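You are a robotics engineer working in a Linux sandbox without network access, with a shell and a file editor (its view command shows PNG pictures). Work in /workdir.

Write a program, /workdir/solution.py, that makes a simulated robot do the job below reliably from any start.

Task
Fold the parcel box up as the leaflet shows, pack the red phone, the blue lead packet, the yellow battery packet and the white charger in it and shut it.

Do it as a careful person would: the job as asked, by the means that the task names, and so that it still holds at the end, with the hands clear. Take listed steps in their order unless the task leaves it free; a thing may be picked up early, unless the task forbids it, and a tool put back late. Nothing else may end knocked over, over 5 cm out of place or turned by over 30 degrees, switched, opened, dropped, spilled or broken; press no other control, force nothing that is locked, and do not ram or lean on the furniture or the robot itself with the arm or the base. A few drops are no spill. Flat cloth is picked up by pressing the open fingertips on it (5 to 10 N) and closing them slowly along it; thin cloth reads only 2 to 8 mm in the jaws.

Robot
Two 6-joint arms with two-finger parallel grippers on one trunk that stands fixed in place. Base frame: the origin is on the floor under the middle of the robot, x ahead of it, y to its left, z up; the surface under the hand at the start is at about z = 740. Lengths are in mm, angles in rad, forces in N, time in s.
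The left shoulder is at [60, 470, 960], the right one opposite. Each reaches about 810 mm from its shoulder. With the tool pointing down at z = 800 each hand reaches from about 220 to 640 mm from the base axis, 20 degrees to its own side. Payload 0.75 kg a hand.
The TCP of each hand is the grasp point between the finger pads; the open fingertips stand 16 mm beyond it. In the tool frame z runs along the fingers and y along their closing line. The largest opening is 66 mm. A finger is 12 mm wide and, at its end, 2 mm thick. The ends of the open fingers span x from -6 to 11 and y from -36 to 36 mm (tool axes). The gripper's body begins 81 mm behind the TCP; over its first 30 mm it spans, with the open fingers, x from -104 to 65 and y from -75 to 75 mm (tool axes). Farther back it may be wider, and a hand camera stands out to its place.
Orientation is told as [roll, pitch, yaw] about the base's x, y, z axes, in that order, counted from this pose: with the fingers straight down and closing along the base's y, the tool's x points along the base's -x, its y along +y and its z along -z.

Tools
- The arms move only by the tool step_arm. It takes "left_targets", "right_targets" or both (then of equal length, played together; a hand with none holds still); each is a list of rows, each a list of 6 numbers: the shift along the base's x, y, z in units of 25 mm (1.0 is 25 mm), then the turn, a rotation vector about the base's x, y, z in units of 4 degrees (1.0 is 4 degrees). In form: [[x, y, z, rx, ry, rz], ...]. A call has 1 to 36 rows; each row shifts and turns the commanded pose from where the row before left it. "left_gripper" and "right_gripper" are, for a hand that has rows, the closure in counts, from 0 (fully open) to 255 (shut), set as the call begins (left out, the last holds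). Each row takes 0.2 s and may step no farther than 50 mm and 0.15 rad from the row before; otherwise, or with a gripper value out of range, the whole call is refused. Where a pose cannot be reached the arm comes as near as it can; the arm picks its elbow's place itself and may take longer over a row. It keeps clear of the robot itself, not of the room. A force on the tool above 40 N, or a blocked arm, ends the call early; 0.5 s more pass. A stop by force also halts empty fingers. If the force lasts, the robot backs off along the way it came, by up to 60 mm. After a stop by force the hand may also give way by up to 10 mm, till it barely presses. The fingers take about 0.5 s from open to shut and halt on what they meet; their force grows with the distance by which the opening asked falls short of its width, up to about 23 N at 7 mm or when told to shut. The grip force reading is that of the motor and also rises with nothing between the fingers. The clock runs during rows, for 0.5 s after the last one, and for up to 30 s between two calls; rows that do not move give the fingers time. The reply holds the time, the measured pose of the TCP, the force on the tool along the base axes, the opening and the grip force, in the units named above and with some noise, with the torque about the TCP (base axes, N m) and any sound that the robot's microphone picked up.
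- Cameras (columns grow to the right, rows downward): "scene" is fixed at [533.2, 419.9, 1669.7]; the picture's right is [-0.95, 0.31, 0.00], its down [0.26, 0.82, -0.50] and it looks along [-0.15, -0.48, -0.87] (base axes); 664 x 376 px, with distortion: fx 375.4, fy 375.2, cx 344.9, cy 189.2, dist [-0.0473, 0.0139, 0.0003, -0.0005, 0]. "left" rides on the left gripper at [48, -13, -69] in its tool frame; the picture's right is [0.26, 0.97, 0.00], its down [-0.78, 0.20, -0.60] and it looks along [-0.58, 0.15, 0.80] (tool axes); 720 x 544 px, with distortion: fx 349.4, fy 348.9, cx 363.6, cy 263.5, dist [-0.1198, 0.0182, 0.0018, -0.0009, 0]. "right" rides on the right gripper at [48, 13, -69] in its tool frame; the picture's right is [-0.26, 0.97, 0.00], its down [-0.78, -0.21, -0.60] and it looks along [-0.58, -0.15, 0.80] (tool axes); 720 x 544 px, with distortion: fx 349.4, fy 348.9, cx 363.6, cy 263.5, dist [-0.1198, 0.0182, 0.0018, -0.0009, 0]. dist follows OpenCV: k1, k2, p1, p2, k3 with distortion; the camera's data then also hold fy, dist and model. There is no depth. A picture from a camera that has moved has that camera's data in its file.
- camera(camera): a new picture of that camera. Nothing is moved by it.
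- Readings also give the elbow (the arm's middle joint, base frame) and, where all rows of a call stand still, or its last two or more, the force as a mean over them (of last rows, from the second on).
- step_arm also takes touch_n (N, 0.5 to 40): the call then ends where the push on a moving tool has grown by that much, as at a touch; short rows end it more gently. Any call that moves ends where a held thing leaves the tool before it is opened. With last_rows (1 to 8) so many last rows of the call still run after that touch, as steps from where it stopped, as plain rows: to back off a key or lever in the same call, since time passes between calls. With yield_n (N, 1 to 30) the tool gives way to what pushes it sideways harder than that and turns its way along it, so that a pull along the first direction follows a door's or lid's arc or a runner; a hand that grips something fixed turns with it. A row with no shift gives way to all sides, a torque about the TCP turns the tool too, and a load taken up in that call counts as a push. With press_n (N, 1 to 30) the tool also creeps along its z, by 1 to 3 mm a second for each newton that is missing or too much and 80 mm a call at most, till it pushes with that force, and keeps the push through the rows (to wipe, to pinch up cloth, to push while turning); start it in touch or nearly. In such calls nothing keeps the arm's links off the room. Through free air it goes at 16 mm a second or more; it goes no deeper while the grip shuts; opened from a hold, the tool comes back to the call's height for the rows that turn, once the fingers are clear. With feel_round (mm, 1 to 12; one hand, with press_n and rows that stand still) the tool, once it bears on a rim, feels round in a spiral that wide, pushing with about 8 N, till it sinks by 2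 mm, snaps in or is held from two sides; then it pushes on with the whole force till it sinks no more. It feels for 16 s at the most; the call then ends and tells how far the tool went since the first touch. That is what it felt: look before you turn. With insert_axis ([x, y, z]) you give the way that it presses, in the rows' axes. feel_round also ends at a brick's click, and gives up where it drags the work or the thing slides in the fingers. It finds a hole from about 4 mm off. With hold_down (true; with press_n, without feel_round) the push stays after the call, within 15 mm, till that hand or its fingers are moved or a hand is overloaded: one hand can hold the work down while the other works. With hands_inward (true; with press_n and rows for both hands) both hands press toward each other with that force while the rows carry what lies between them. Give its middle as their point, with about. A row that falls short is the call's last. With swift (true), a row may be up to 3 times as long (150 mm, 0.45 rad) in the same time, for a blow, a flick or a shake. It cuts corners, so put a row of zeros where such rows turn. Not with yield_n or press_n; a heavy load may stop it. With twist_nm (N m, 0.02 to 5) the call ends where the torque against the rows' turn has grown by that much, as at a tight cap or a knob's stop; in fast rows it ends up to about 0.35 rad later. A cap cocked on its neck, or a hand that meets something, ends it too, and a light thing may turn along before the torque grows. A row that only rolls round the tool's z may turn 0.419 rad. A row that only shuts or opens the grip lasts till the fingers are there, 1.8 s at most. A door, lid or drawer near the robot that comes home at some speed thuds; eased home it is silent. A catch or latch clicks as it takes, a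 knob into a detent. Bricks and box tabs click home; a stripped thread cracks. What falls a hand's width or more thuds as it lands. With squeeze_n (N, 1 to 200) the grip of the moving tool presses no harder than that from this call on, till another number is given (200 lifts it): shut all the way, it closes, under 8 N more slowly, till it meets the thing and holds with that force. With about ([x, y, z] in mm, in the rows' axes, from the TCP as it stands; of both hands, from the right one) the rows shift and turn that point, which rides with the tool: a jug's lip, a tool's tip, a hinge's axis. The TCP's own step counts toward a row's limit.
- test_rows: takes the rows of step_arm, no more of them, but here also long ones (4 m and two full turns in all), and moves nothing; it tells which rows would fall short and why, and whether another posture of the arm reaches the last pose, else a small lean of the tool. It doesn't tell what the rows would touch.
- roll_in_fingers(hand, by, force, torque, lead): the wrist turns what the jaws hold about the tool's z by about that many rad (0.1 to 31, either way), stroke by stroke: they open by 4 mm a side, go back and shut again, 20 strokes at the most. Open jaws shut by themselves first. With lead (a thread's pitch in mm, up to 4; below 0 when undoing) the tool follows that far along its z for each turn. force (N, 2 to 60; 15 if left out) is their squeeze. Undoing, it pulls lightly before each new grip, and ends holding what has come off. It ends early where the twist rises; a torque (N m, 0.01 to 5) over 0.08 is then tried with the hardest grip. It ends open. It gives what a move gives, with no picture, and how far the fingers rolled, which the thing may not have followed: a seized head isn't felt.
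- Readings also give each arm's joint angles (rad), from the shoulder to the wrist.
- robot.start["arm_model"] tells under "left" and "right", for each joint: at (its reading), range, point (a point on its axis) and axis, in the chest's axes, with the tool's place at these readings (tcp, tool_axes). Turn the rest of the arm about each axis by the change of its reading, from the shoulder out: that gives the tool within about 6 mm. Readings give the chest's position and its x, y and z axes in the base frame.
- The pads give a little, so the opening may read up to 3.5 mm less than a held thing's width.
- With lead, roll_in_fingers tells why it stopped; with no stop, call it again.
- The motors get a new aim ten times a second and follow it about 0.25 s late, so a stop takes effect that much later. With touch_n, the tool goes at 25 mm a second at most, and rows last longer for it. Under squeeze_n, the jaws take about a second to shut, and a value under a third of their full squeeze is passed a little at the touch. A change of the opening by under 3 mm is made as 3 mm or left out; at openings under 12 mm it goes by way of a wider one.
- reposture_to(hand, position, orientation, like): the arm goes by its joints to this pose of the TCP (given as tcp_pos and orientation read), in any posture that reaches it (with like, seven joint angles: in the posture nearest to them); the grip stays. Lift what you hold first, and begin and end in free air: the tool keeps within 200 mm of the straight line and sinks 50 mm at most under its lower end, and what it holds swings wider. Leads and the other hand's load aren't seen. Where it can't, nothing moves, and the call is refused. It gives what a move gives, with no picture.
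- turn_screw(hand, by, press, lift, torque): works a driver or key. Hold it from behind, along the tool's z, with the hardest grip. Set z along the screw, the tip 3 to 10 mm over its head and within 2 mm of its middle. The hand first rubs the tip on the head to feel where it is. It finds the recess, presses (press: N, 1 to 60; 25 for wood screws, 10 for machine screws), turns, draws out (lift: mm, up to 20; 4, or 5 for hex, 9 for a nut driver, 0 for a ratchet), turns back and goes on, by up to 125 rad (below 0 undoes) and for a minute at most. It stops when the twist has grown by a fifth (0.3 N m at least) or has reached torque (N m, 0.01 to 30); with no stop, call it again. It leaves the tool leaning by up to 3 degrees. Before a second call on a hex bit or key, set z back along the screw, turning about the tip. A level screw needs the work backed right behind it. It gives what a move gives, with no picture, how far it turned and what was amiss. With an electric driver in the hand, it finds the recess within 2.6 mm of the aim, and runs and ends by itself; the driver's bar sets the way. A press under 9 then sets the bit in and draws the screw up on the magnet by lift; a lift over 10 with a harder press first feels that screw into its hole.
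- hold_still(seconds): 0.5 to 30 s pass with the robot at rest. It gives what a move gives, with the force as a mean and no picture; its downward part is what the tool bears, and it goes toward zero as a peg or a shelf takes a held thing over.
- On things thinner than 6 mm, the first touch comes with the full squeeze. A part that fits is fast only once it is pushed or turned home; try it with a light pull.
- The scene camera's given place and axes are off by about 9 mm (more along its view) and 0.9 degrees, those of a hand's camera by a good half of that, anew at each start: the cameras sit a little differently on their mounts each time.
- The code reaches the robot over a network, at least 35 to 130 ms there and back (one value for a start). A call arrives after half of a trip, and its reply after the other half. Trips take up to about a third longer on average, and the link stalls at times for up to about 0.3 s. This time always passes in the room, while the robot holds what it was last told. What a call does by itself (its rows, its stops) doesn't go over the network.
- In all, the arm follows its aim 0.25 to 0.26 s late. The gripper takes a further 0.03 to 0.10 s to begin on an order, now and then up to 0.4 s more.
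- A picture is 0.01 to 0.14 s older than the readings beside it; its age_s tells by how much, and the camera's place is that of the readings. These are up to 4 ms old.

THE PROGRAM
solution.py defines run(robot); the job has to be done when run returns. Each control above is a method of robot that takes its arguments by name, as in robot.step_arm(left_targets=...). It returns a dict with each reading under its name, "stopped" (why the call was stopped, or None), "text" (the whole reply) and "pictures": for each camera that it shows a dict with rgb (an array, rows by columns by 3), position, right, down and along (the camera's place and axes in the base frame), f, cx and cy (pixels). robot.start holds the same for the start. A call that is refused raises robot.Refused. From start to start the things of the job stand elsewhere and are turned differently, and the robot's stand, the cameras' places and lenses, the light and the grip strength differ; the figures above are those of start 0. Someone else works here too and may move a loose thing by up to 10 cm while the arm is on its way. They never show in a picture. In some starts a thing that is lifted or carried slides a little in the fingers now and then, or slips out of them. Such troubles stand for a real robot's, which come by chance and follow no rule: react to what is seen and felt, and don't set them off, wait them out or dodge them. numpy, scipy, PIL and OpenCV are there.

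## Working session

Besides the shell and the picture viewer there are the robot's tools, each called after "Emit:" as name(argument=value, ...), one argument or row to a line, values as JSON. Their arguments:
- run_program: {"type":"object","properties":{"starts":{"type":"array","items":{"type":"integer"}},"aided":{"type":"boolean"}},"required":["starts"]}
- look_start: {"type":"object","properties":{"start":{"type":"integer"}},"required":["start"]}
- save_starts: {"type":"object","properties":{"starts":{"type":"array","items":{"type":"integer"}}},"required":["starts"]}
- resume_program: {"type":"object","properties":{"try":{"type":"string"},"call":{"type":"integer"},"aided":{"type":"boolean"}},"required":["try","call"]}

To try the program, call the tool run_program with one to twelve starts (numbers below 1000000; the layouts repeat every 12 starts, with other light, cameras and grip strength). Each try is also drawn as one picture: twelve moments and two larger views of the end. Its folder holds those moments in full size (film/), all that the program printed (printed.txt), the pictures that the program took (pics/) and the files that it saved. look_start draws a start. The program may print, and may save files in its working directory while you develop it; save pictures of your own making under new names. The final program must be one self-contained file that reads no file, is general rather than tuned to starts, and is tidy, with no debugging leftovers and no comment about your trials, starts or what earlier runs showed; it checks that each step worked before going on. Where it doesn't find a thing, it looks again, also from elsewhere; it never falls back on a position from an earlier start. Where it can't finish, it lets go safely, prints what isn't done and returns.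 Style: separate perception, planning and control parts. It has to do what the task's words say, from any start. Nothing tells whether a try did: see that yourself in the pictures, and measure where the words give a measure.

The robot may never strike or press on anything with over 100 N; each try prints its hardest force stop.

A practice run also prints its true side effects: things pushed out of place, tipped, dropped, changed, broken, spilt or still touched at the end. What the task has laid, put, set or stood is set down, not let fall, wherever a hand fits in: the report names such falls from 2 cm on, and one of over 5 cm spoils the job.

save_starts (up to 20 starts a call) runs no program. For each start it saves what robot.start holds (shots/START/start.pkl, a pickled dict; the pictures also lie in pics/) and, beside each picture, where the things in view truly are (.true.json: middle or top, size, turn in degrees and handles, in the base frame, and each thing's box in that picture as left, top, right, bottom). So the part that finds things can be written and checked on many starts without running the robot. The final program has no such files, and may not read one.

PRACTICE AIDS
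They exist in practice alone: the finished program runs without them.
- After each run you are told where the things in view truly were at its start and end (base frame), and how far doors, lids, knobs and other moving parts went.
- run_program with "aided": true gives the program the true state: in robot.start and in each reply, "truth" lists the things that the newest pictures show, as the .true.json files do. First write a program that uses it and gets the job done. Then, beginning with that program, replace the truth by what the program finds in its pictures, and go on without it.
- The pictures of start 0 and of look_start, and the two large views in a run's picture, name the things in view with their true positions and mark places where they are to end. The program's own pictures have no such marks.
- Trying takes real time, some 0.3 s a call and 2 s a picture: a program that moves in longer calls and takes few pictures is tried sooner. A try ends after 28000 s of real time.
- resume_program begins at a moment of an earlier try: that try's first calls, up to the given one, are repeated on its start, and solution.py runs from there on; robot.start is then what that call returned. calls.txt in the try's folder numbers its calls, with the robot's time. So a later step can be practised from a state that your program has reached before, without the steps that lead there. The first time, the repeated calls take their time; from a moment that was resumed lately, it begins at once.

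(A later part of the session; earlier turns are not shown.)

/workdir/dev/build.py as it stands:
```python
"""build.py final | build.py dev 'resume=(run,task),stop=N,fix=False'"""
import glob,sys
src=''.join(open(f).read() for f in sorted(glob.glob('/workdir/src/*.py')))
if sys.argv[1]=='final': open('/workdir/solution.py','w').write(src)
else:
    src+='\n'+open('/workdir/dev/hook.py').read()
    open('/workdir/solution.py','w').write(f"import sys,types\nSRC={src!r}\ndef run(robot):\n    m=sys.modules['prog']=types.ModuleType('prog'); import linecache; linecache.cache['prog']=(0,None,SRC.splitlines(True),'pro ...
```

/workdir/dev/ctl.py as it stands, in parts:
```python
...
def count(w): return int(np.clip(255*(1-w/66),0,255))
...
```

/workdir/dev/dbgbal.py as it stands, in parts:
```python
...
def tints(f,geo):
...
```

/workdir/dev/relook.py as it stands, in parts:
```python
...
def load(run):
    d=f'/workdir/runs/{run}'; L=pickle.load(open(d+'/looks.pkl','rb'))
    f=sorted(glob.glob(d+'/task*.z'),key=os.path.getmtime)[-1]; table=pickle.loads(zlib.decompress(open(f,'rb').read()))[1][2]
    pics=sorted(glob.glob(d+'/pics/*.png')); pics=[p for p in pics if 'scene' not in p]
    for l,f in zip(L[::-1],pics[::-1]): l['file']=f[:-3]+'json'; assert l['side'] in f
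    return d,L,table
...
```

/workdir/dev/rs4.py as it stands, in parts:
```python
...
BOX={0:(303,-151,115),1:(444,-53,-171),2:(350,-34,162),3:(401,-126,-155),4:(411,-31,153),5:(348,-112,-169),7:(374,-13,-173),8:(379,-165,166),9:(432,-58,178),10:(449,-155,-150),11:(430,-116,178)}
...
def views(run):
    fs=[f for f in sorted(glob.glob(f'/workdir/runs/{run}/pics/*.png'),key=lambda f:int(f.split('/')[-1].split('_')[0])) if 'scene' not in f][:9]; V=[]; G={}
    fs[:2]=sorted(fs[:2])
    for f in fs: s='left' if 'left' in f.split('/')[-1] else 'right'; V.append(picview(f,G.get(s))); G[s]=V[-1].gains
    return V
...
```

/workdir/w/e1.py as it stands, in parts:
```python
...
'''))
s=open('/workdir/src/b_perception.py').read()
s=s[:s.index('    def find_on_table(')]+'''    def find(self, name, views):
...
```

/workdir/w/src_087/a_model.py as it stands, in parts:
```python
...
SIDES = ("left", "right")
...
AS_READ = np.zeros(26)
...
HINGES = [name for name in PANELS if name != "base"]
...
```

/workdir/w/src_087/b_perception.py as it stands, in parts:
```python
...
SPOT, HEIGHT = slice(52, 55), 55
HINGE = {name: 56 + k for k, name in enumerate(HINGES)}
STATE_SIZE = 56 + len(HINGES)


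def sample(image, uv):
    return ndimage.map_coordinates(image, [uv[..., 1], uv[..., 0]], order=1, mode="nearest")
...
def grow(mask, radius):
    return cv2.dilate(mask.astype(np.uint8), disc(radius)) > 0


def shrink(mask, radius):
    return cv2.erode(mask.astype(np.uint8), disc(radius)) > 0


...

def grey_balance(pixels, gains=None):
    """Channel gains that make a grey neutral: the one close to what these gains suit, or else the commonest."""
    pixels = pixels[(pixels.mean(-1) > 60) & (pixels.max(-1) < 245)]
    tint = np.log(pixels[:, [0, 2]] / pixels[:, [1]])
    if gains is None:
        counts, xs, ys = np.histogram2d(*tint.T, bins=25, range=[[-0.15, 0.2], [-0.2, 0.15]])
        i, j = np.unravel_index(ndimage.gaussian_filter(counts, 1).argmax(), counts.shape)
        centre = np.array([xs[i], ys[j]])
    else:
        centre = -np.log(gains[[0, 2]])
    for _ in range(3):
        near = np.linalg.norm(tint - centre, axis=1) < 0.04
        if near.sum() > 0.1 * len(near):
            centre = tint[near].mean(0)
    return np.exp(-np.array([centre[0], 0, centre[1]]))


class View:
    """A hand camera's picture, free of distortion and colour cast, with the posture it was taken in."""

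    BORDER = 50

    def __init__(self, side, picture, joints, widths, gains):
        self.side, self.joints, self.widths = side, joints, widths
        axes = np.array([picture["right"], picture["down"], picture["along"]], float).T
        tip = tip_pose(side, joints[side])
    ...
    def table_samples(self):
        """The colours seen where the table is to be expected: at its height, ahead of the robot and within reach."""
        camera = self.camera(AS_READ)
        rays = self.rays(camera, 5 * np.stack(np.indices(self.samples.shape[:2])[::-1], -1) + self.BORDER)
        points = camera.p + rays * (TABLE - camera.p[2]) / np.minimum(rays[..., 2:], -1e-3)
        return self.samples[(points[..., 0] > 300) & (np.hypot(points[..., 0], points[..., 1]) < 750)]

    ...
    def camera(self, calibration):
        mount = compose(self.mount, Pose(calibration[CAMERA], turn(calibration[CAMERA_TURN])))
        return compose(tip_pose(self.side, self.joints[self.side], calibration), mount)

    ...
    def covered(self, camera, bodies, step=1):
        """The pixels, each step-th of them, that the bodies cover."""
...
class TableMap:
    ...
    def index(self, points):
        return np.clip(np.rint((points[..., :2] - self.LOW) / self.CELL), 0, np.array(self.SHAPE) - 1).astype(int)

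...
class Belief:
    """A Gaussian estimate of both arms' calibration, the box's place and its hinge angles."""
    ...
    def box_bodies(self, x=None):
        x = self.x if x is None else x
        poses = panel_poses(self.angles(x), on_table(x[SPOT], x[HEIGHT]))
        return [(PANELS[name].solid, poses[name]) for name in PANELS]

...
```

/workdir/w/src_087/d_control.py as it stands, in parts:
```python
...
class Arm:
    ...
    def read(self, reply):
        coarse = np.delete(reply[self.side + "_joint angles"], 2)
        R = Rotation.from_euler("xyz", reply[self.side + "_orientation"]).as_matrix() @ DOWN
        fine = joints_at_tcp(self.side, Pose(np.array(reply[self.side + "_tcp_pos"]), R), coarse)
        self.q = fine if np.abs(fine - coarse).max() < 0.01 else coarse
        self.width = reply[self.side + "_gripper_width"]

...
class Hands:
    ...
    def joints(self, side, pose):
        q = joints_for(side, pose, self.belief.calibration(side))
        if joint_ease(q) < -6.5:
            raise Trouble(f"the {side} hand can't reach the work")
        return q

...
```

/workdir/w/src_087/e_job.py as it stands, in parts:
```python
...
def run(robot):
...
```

View /workdir/w/a.png

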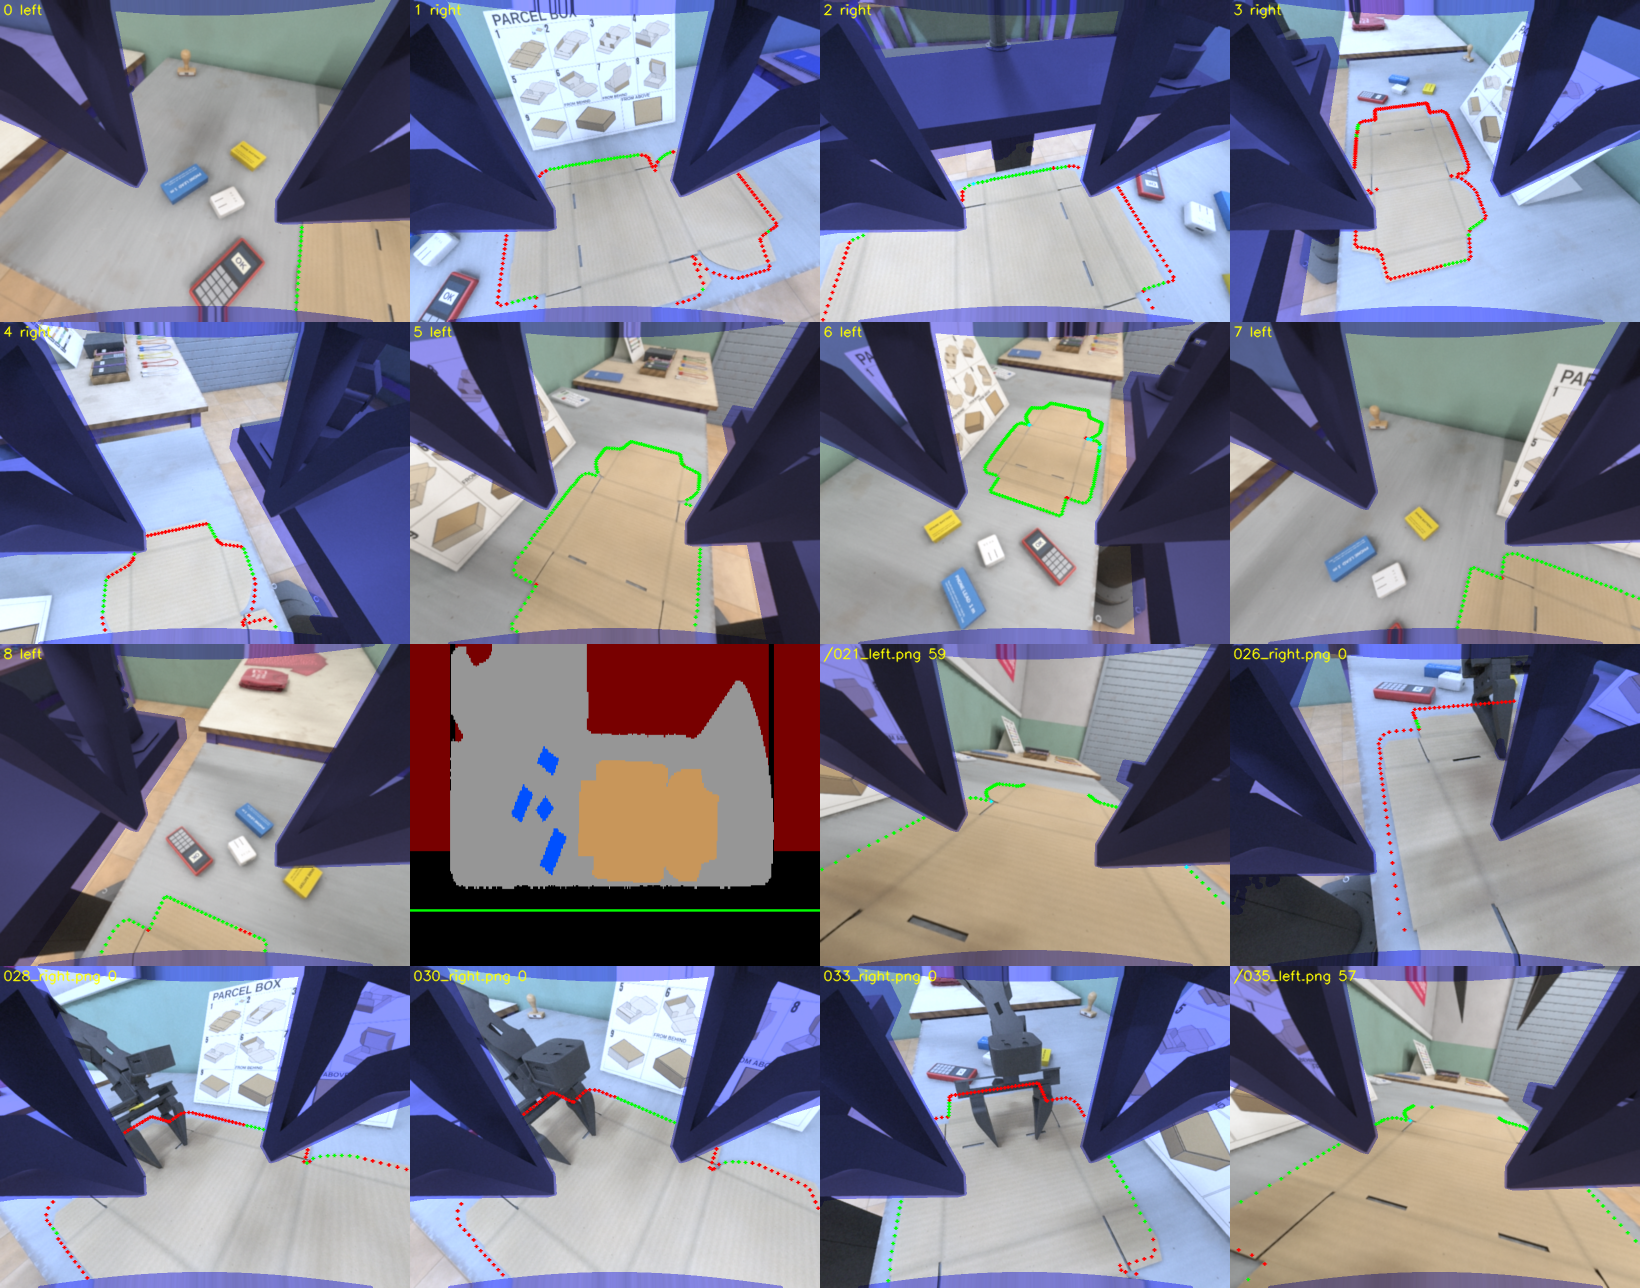

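```bash
cd /workdir; cat > dev/tints.py <<'E'
exec(open('/workdir/dev/rs4.py').read().split("if __name__")[0])
def get(run):
    V=views(run); T=np.array(BOX[int(run.split('start')[1])%12],float); b=Belief(); b.x[SPOT]=T; out={}
    for s in SIDES:
        card,ring,pool,first=[],[],[],None
        for v in V:
            if v.side!=s or not np.isfinite(v.joints[s]).all(): continue
            cam=v.camera(AS_READ); m=v.covered(cam,b.box_bodies())[50:-50,50:-50][::5,::5]
            card.append(v.samples[shrink(m,7)]); ring.append(v.samples[grow(m,16)&~grow(m,8)]); pool.append(v.table_samples())
        out[s]=[np.concatenate(a).astype('f4') for a in (card,ring,pool)]+[pool[0].astype('f4')]
    return run,out
if __name__=='__main__':
    runs=sorted({d.split('/')[-1] for p in ('06[03]_start*','058_start*','07[2-8]_start*','08[1-9]_start*') for d in glob.glob(f'/workdir/runs/{p}') if len(glob.glob(d+'/pics/*.png'))>20 and glob.glob(d+'/pics/003_right.png')})
    runs=list({r.split('start')[1]:r for r in runs}.values())
    with mp.Pool(2) as pool: R=dict(pool.map(get,runs,1))
    pickle.dump(R,open('/workdir/w/tints.pkl','wb')); print(len(R))
E
time python dev/tints.py 2>&1 | tail -2; cat > dev/tints2.py <<'E'
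import pickle,numpy as np,cv2
from scipy import ndimage
R=pickle.load(open('/workdir/w/tints.pkl','rb'))
def tint(p): p=p[(p.mean(-1)>60)&(p.max(-1)<245)]; return np.log(p[:,[0,2]]/p[:,[1]])
def hist(t): return ndimage.gaussian_filter(np.histogram2d(*t.T,bins=100,range=[[-.5,.5],[-.6,.4]])[0],1.5)
def mode(t):
    c=np.array(np.unravel_index(hist(t).argmax(),(100,100)))*.01+[-.495,-.595]
    for _ in range(3): c=t[np.linalg.norm(t-c,axis=1)<.04].mean(0)
    return c
M={}
for r,o in R.items():
    for s,(card,ring,pool,first) in o.items():
        c=mode(tint(card)); t=tint(ring); M[r,s]=(c,mode(t[np.linalg.norm(t-c,axis=1)>.12]))
if __name__=='__main__':
    np.set_printoptions(precision=3,suppress=True)
    C,T=map(np.array,zip(*M.values())); D=C-T; P=[0,1,5,50,95,99,100]
    for n,A in (('table',T),('card',C),('diff',D)): print(n,np.percentile(A[:,0],P),np.percentile(A[:,1],P))
    print(M['087_start117','right'],np.corrcoef(np.c_[T,D].T))
    im=np.full((800,800,3),255,'u1')
    for A,c in ((T,(90,90,90)),(C,(0,120,220)),(D,(0,160,0))):
        for a in A: cv2.circle(im,(int((a[0]+.5)*800),int((.4-a[1])*800)),2,c,-1)
    cv2.rectangle(im,(280,200),(560,480),(255,0,0)); 
    hs=[]
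    for k in [('087_start117','right'),('087_start117','left'),('087_start108','right'),('087_start108','left')]:
        h=np.sqrt(hist(tint(R[k[0]][k[1]][2]))); hs.append(cv2.resize(cv2.applyColorMap((255*h/h.max()).astype('u1').T[::-1].copy(),cv2.COLORMAP_INFERNO),(400,400)))
    cv2.imwrite('/workdir/w/b.png',np.hstack([im,np.vstack([np.hstack(hs[:2]),np.hstack(hs[2:])])]))
E
python dev/tints2.py
```

```text
140
table [-0.174 -0.064 -0.021  0.028  0.083  0.101  0.115] [-0.149 -0.128 -0.114 -0.062  0.006  0.031  0.06 ]
card [0.01  0.114 0.16  0.21  0.263 0.28  0.303] [-0.453 -0.435 -0.418 -0.36  -0.29  -0.249 -0.22 ]
diff [0.171 0.173 0.174 0.181 0.193 0.198 0.202] [-0.312 -0.311 -0.309 -0.3   -0.281 -0.276 -0.27 ]
(array([ 0.01, -0.22], dtype=float32), array([-0.174,  0.06 ], dtype=float32)) [[ 1.    -0.729 -0.066 -0.329]
 [-0.729  1.    -0.059  0.455]
 [-0.066 -0.059  1.    -0.61 ]
 [-0.329  0.455 -0.61   1.   ]]
real	0m44.698s
user	1m17.186s
sys	0m9.338s
```

View /workdir/w/b.png

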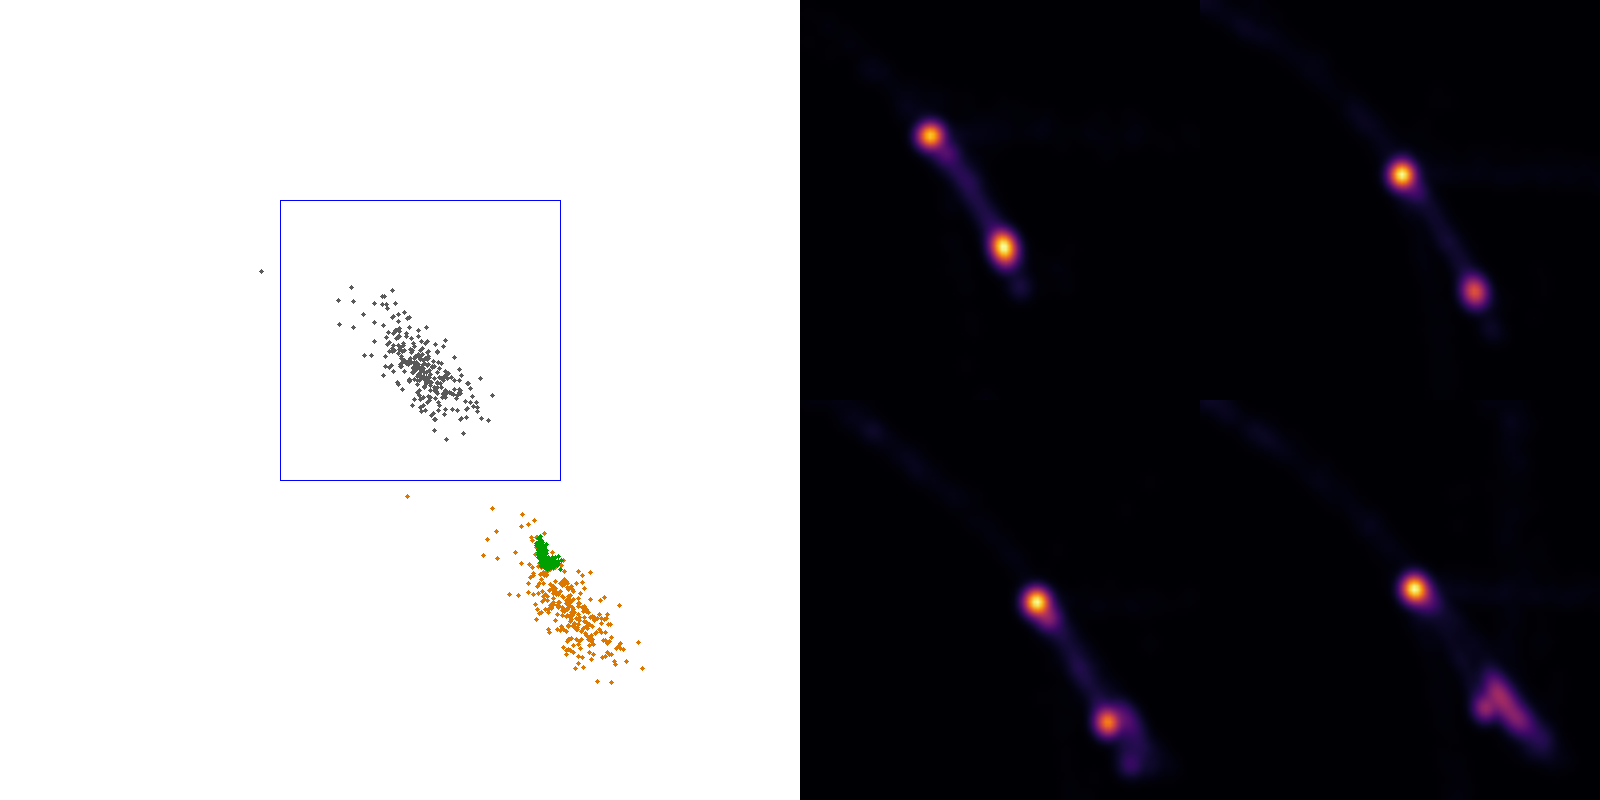

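```bash
cd /workdir && python - <<'E'
def sub(p,a,b):
    s=open(p).read(); assert s.count(a)==1,(p,a,s.count(a)); open(p,'w').write(s.replace(a,b))
s=open('src/b_perception.py').read()
old=s[s.index("def grey_balance"):s.index("class View:")]
new='''def table_tint(tints):
    """Of the pixels' tints (log red and blue over green), the table's: a common one that has the card's beside it."""
    step = 0.02
    marks = np.arange(-40, 41) * step
    counts = ndimage.gaussian_filter(np.histogram2d(*tints.T, bins=marks)[0], 1)
    pairs = counts * (ndimage.shift(counts, -CARD_TINT / step, order=1) + 0.01 * counts.max())
    return marks[list(np.unravel_index(pairs.argmax(), pairs.shape))] + step / 2


def grey_balance(pixels, gains=None):
    """Channel gains that make the table neutral; given gains that nearly do so are only refined."""
    pixels = pixels[(pixels.mean(-1) > 60) & (pixels.max(-1) < 245)]
    tints = np.log(pixels[:, [0, 2]] / pixels[:, [1]])
    centre = table_tint(tints) if gains is None else -np.log(gains[[0, 2]])
    for _ in range(3):
        near = np.linalg.norm(tints - centre, axis=1) < 0.04
        if near.sum() > 0.1 * len(near):
            centre = tints[near].mean(0)
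    return np.exp(-np.array([centre[0], 0, centre[1]]))


'''
sub('src/b_perception.py',old,new)
sub('src/b_perception.py','''STATE_SIZE = 56 + len(HINGES)
''','''STATE_SIZE = 56 + len(HINGES)
# By how much card is redder and less blue than the table, whatever a camera's colour cast.
CARD_TINT = np.array([0.18, -0.3])
''')
E
cat > dev/tints3.py <<'E'
exec(open('/workdir/dev/tints2.py').read().split("if __name__")[0]); exec(open('/workdir/dev/lib.py').read())
np.set_printoptions(precision=3,suppress=True); rng=np.random.default_rng(0)
print('table brightness',np.percentile([np.median(o[s][1].mean(-1)[o[s][1].mean(-1)>60]) for o in R.values() for s in o],[0,1,5,50,95,99,100]).round(),'card red',np.percentile([np.median(o[s][0][:,0]) for o in R.values() for s in o],[0,1,5,50,95,99,100]).round())
for cast,gain in ((0,1),(.1,1),(.2,1),(0,.6),(0,1.25)):
    E=[];F=[]
    for (r,s),(c,t) in M.items():
        d=cast*rng.normal(size=2); g=gain*np.exp([d[0],0,d[1]]); g/=np.exp(d.sum()/3)
        E.append(np.linalg.norm(-np.log(grey_balance(np.minimum(R[r][s][2]*g,256))[[0,2]])-t-d))
        F.append(np.linalg.norm(-np.log(grey_balance(np.minimum(R[r][s][3]*g,256))[[0,2]])-t-d))
    print(cast,gain,'pooled',np.percentile(E,[50,95,99,100]),(np.array(E)>.03).sum(),'first view alone',(np.array(F)>.03).sum())
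E
python dev/tints3.py; python dev/one2.py 087_start117 | tail -18
```

```text
table brightness [105. 114. 117. 137. 172. 182. 216.] card red [ 75. 140. 149. 175. 215. 230. 255.]
0 1 pooled [0.003 0.007 0.008 0.009] 0 first view alone 2
0.1 1 pooled [0.003 0.007 0.008 0.009] 0 first view alone 2
0.2 1 pooled [0.003 0.007 0.008 0.009] 0 first view alone 2
0 0.6 pooled [0.004 0.007 0.008 0.009] 0 first view alone 2
0 1.25 pooled [0.004 0.007 0.008 0.044] 1 first view alone 3
 view 1 right 0 [ 430. -215.  359.] 740.0 [0. 0. 0. 0. 0. 0.]
  chi 0 view 6 left 185 [438.6 -53.4 178.2] 739.0 [-1.3 -0.1 -0.3  1.8 -0.2  3.7]
  chi 0 view 3 right 166 [438.6 -53.7 178.2] 739.0 [ 0.1  0.6 -0.7  0.8 -1.9 -0.1]
  chi 1 view 5 left 135 [438.8 -54.1 178.2] 739.2 [-1.2 -0.1 -0.4  1.7 -0.1  3.8]
  chi 5 view 1 right 125 [439.8 -53.6 178.3] 738.8 [ 0.1  0.9 -0.8  0.7 -2.  -0. ]
  chi 2 view 2 right 76 [440.1 -53.4 178.3] 738.8 [ 0.2  0.8 -0.8  0.7 -2.1 -0.1]
  chi 3 view 4 right 75 [440.3 -53.5 178.3] 738.8 [ 0.1  0.8 -0.9  0.7 -2.  -0.1]
  chi 1 view 7 left 51 [440.4 -53.6 178.3] 738.8 [-1.4 -0.  -0.5  1.7  0.   3.7]
  chi 1 view 8 left 40 [440.1 -53.4 178.3] 738.8 [-1.3 -0.1 -0.4  1.7  0.1  3.8]
  chi 1 view 0 left 14 [439.9 -53.4 178.4] 738.7 [-1.3 -0.1 -0.3  1.7 -0.   3.9]
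866.6475387635146
{'red phone': array([357.4, 247.9,  60. ]), 'blue lead packet': array([477.5, 370.1,  57. ]), 'yellow battery packet': array([592.6, 268.1, 154. ]), 'white charger': array([465.9, 280.5,  46. ])} 28736
/021_left.png 59.32065138181051 0.0
026_right.png 49.40567752045202 0.004601769911504424
028_right.png 70.3079545227916 0.0026214773897575133
030_right.png 61.85569381616219 0.0052929039203373105
033_right.png 69.56671841719346 0.013513513513513514
/035_left.png 56.78801426952502 0.0002475656048852946
```

View /workdir/w/a.png

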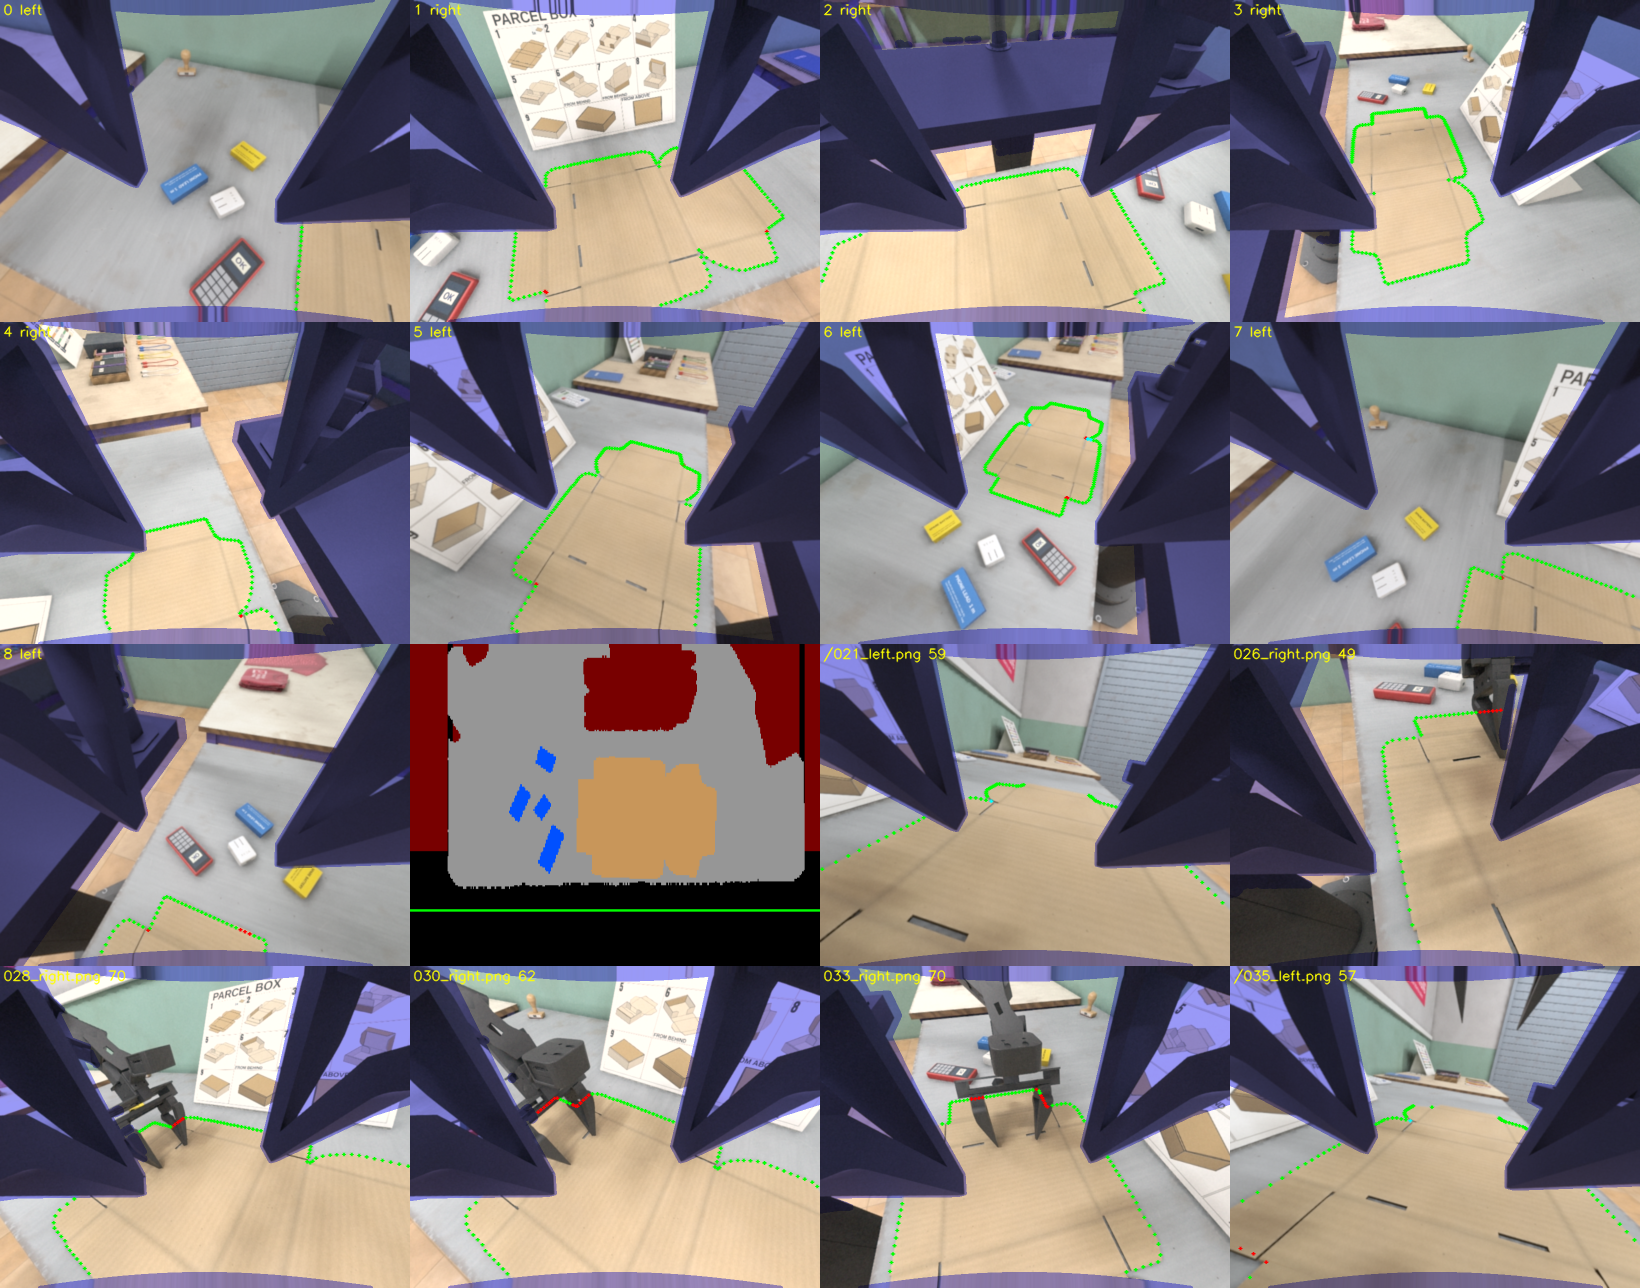

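```bash
cd /workdir && python dev/build.py final && cp solution.py w/final_088.py && rm -rf w/src_088 && cp -r src w/src_088 && python -c "import solution; print('ok')" && wc -l solution.py && diff w/final_087.py solution.py; python -m pyflakes solution.py 2>&1 | head; grep -n -i -E "trial|start [0-9]|run 0|debug|TODO|truth|open\(" solution.py | head -20
```

```text
ok
2839 solution.py
327a328,329
> # By how much card is redder and less blue than the table, whatever a camera's colour cast.
> CARD_TINT = np.array([0.18, -0.3])
350a353,361
> def table_tint(tints):
>     """Of the pixels' tints (log red and blue over green), the table's: a common one that has the card's beside it."""
>     step = 0.02
>     marks = np.arange(-40, 41) * step
>     counts = ndimage.gaussian_filter(np.histogram2d(*tints.T, bins=marks)[0], 1)
>     pairs = counts * (ndimage.shift(counts, -CARD_TINT / step, order=1) + 0.01 * counts.max())
>     return marks[list(np.unravel_index(pairs.argmax(), pairs.shape))] + step / 2
> 
> 
352c363
<     """Channel gains that make a grey neutral: the one close to what these gains suit, or else the commonest."""
---
>     """Channel gains that make the table neutral; given gains that nearly do so are only refined."""
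354,360c365,366
<     tint = np.log(pixels[:, [0, 2]] / pixels[:, [1]])
<     if gains is None:
<         counts, xs, ys = np.histogram2d(*tint.T, bins=25, range=[[-0.15, 0.2], [-0.2, 0.15]])
<         i, j = np.unravel_index(ndimage.gaussian_filter(counts, 1).argmax(), counts.shape)
<         centre = np.array([xs[i], ys[j]])
<     else:
<         centre = -np.log(gains[[0, 2]])
---
>     tints = np.log(pixels[:, [0, 2]] / pixels[:, [1]])
>     centre = table_tint(tints) if gains is None else -np.log(gains[[0, 2]])
362c368
<         near = np.linalg.norm(tint - centre, axis=1) < 0.04
---
>         near = np.linalg.norm(tints - centre, axis=1) < 0.04
364c370
<             centre = tint[near].mean(0)
---
>             centre = tints[near].mean(0)
python3.13: No module named pyflakes
```

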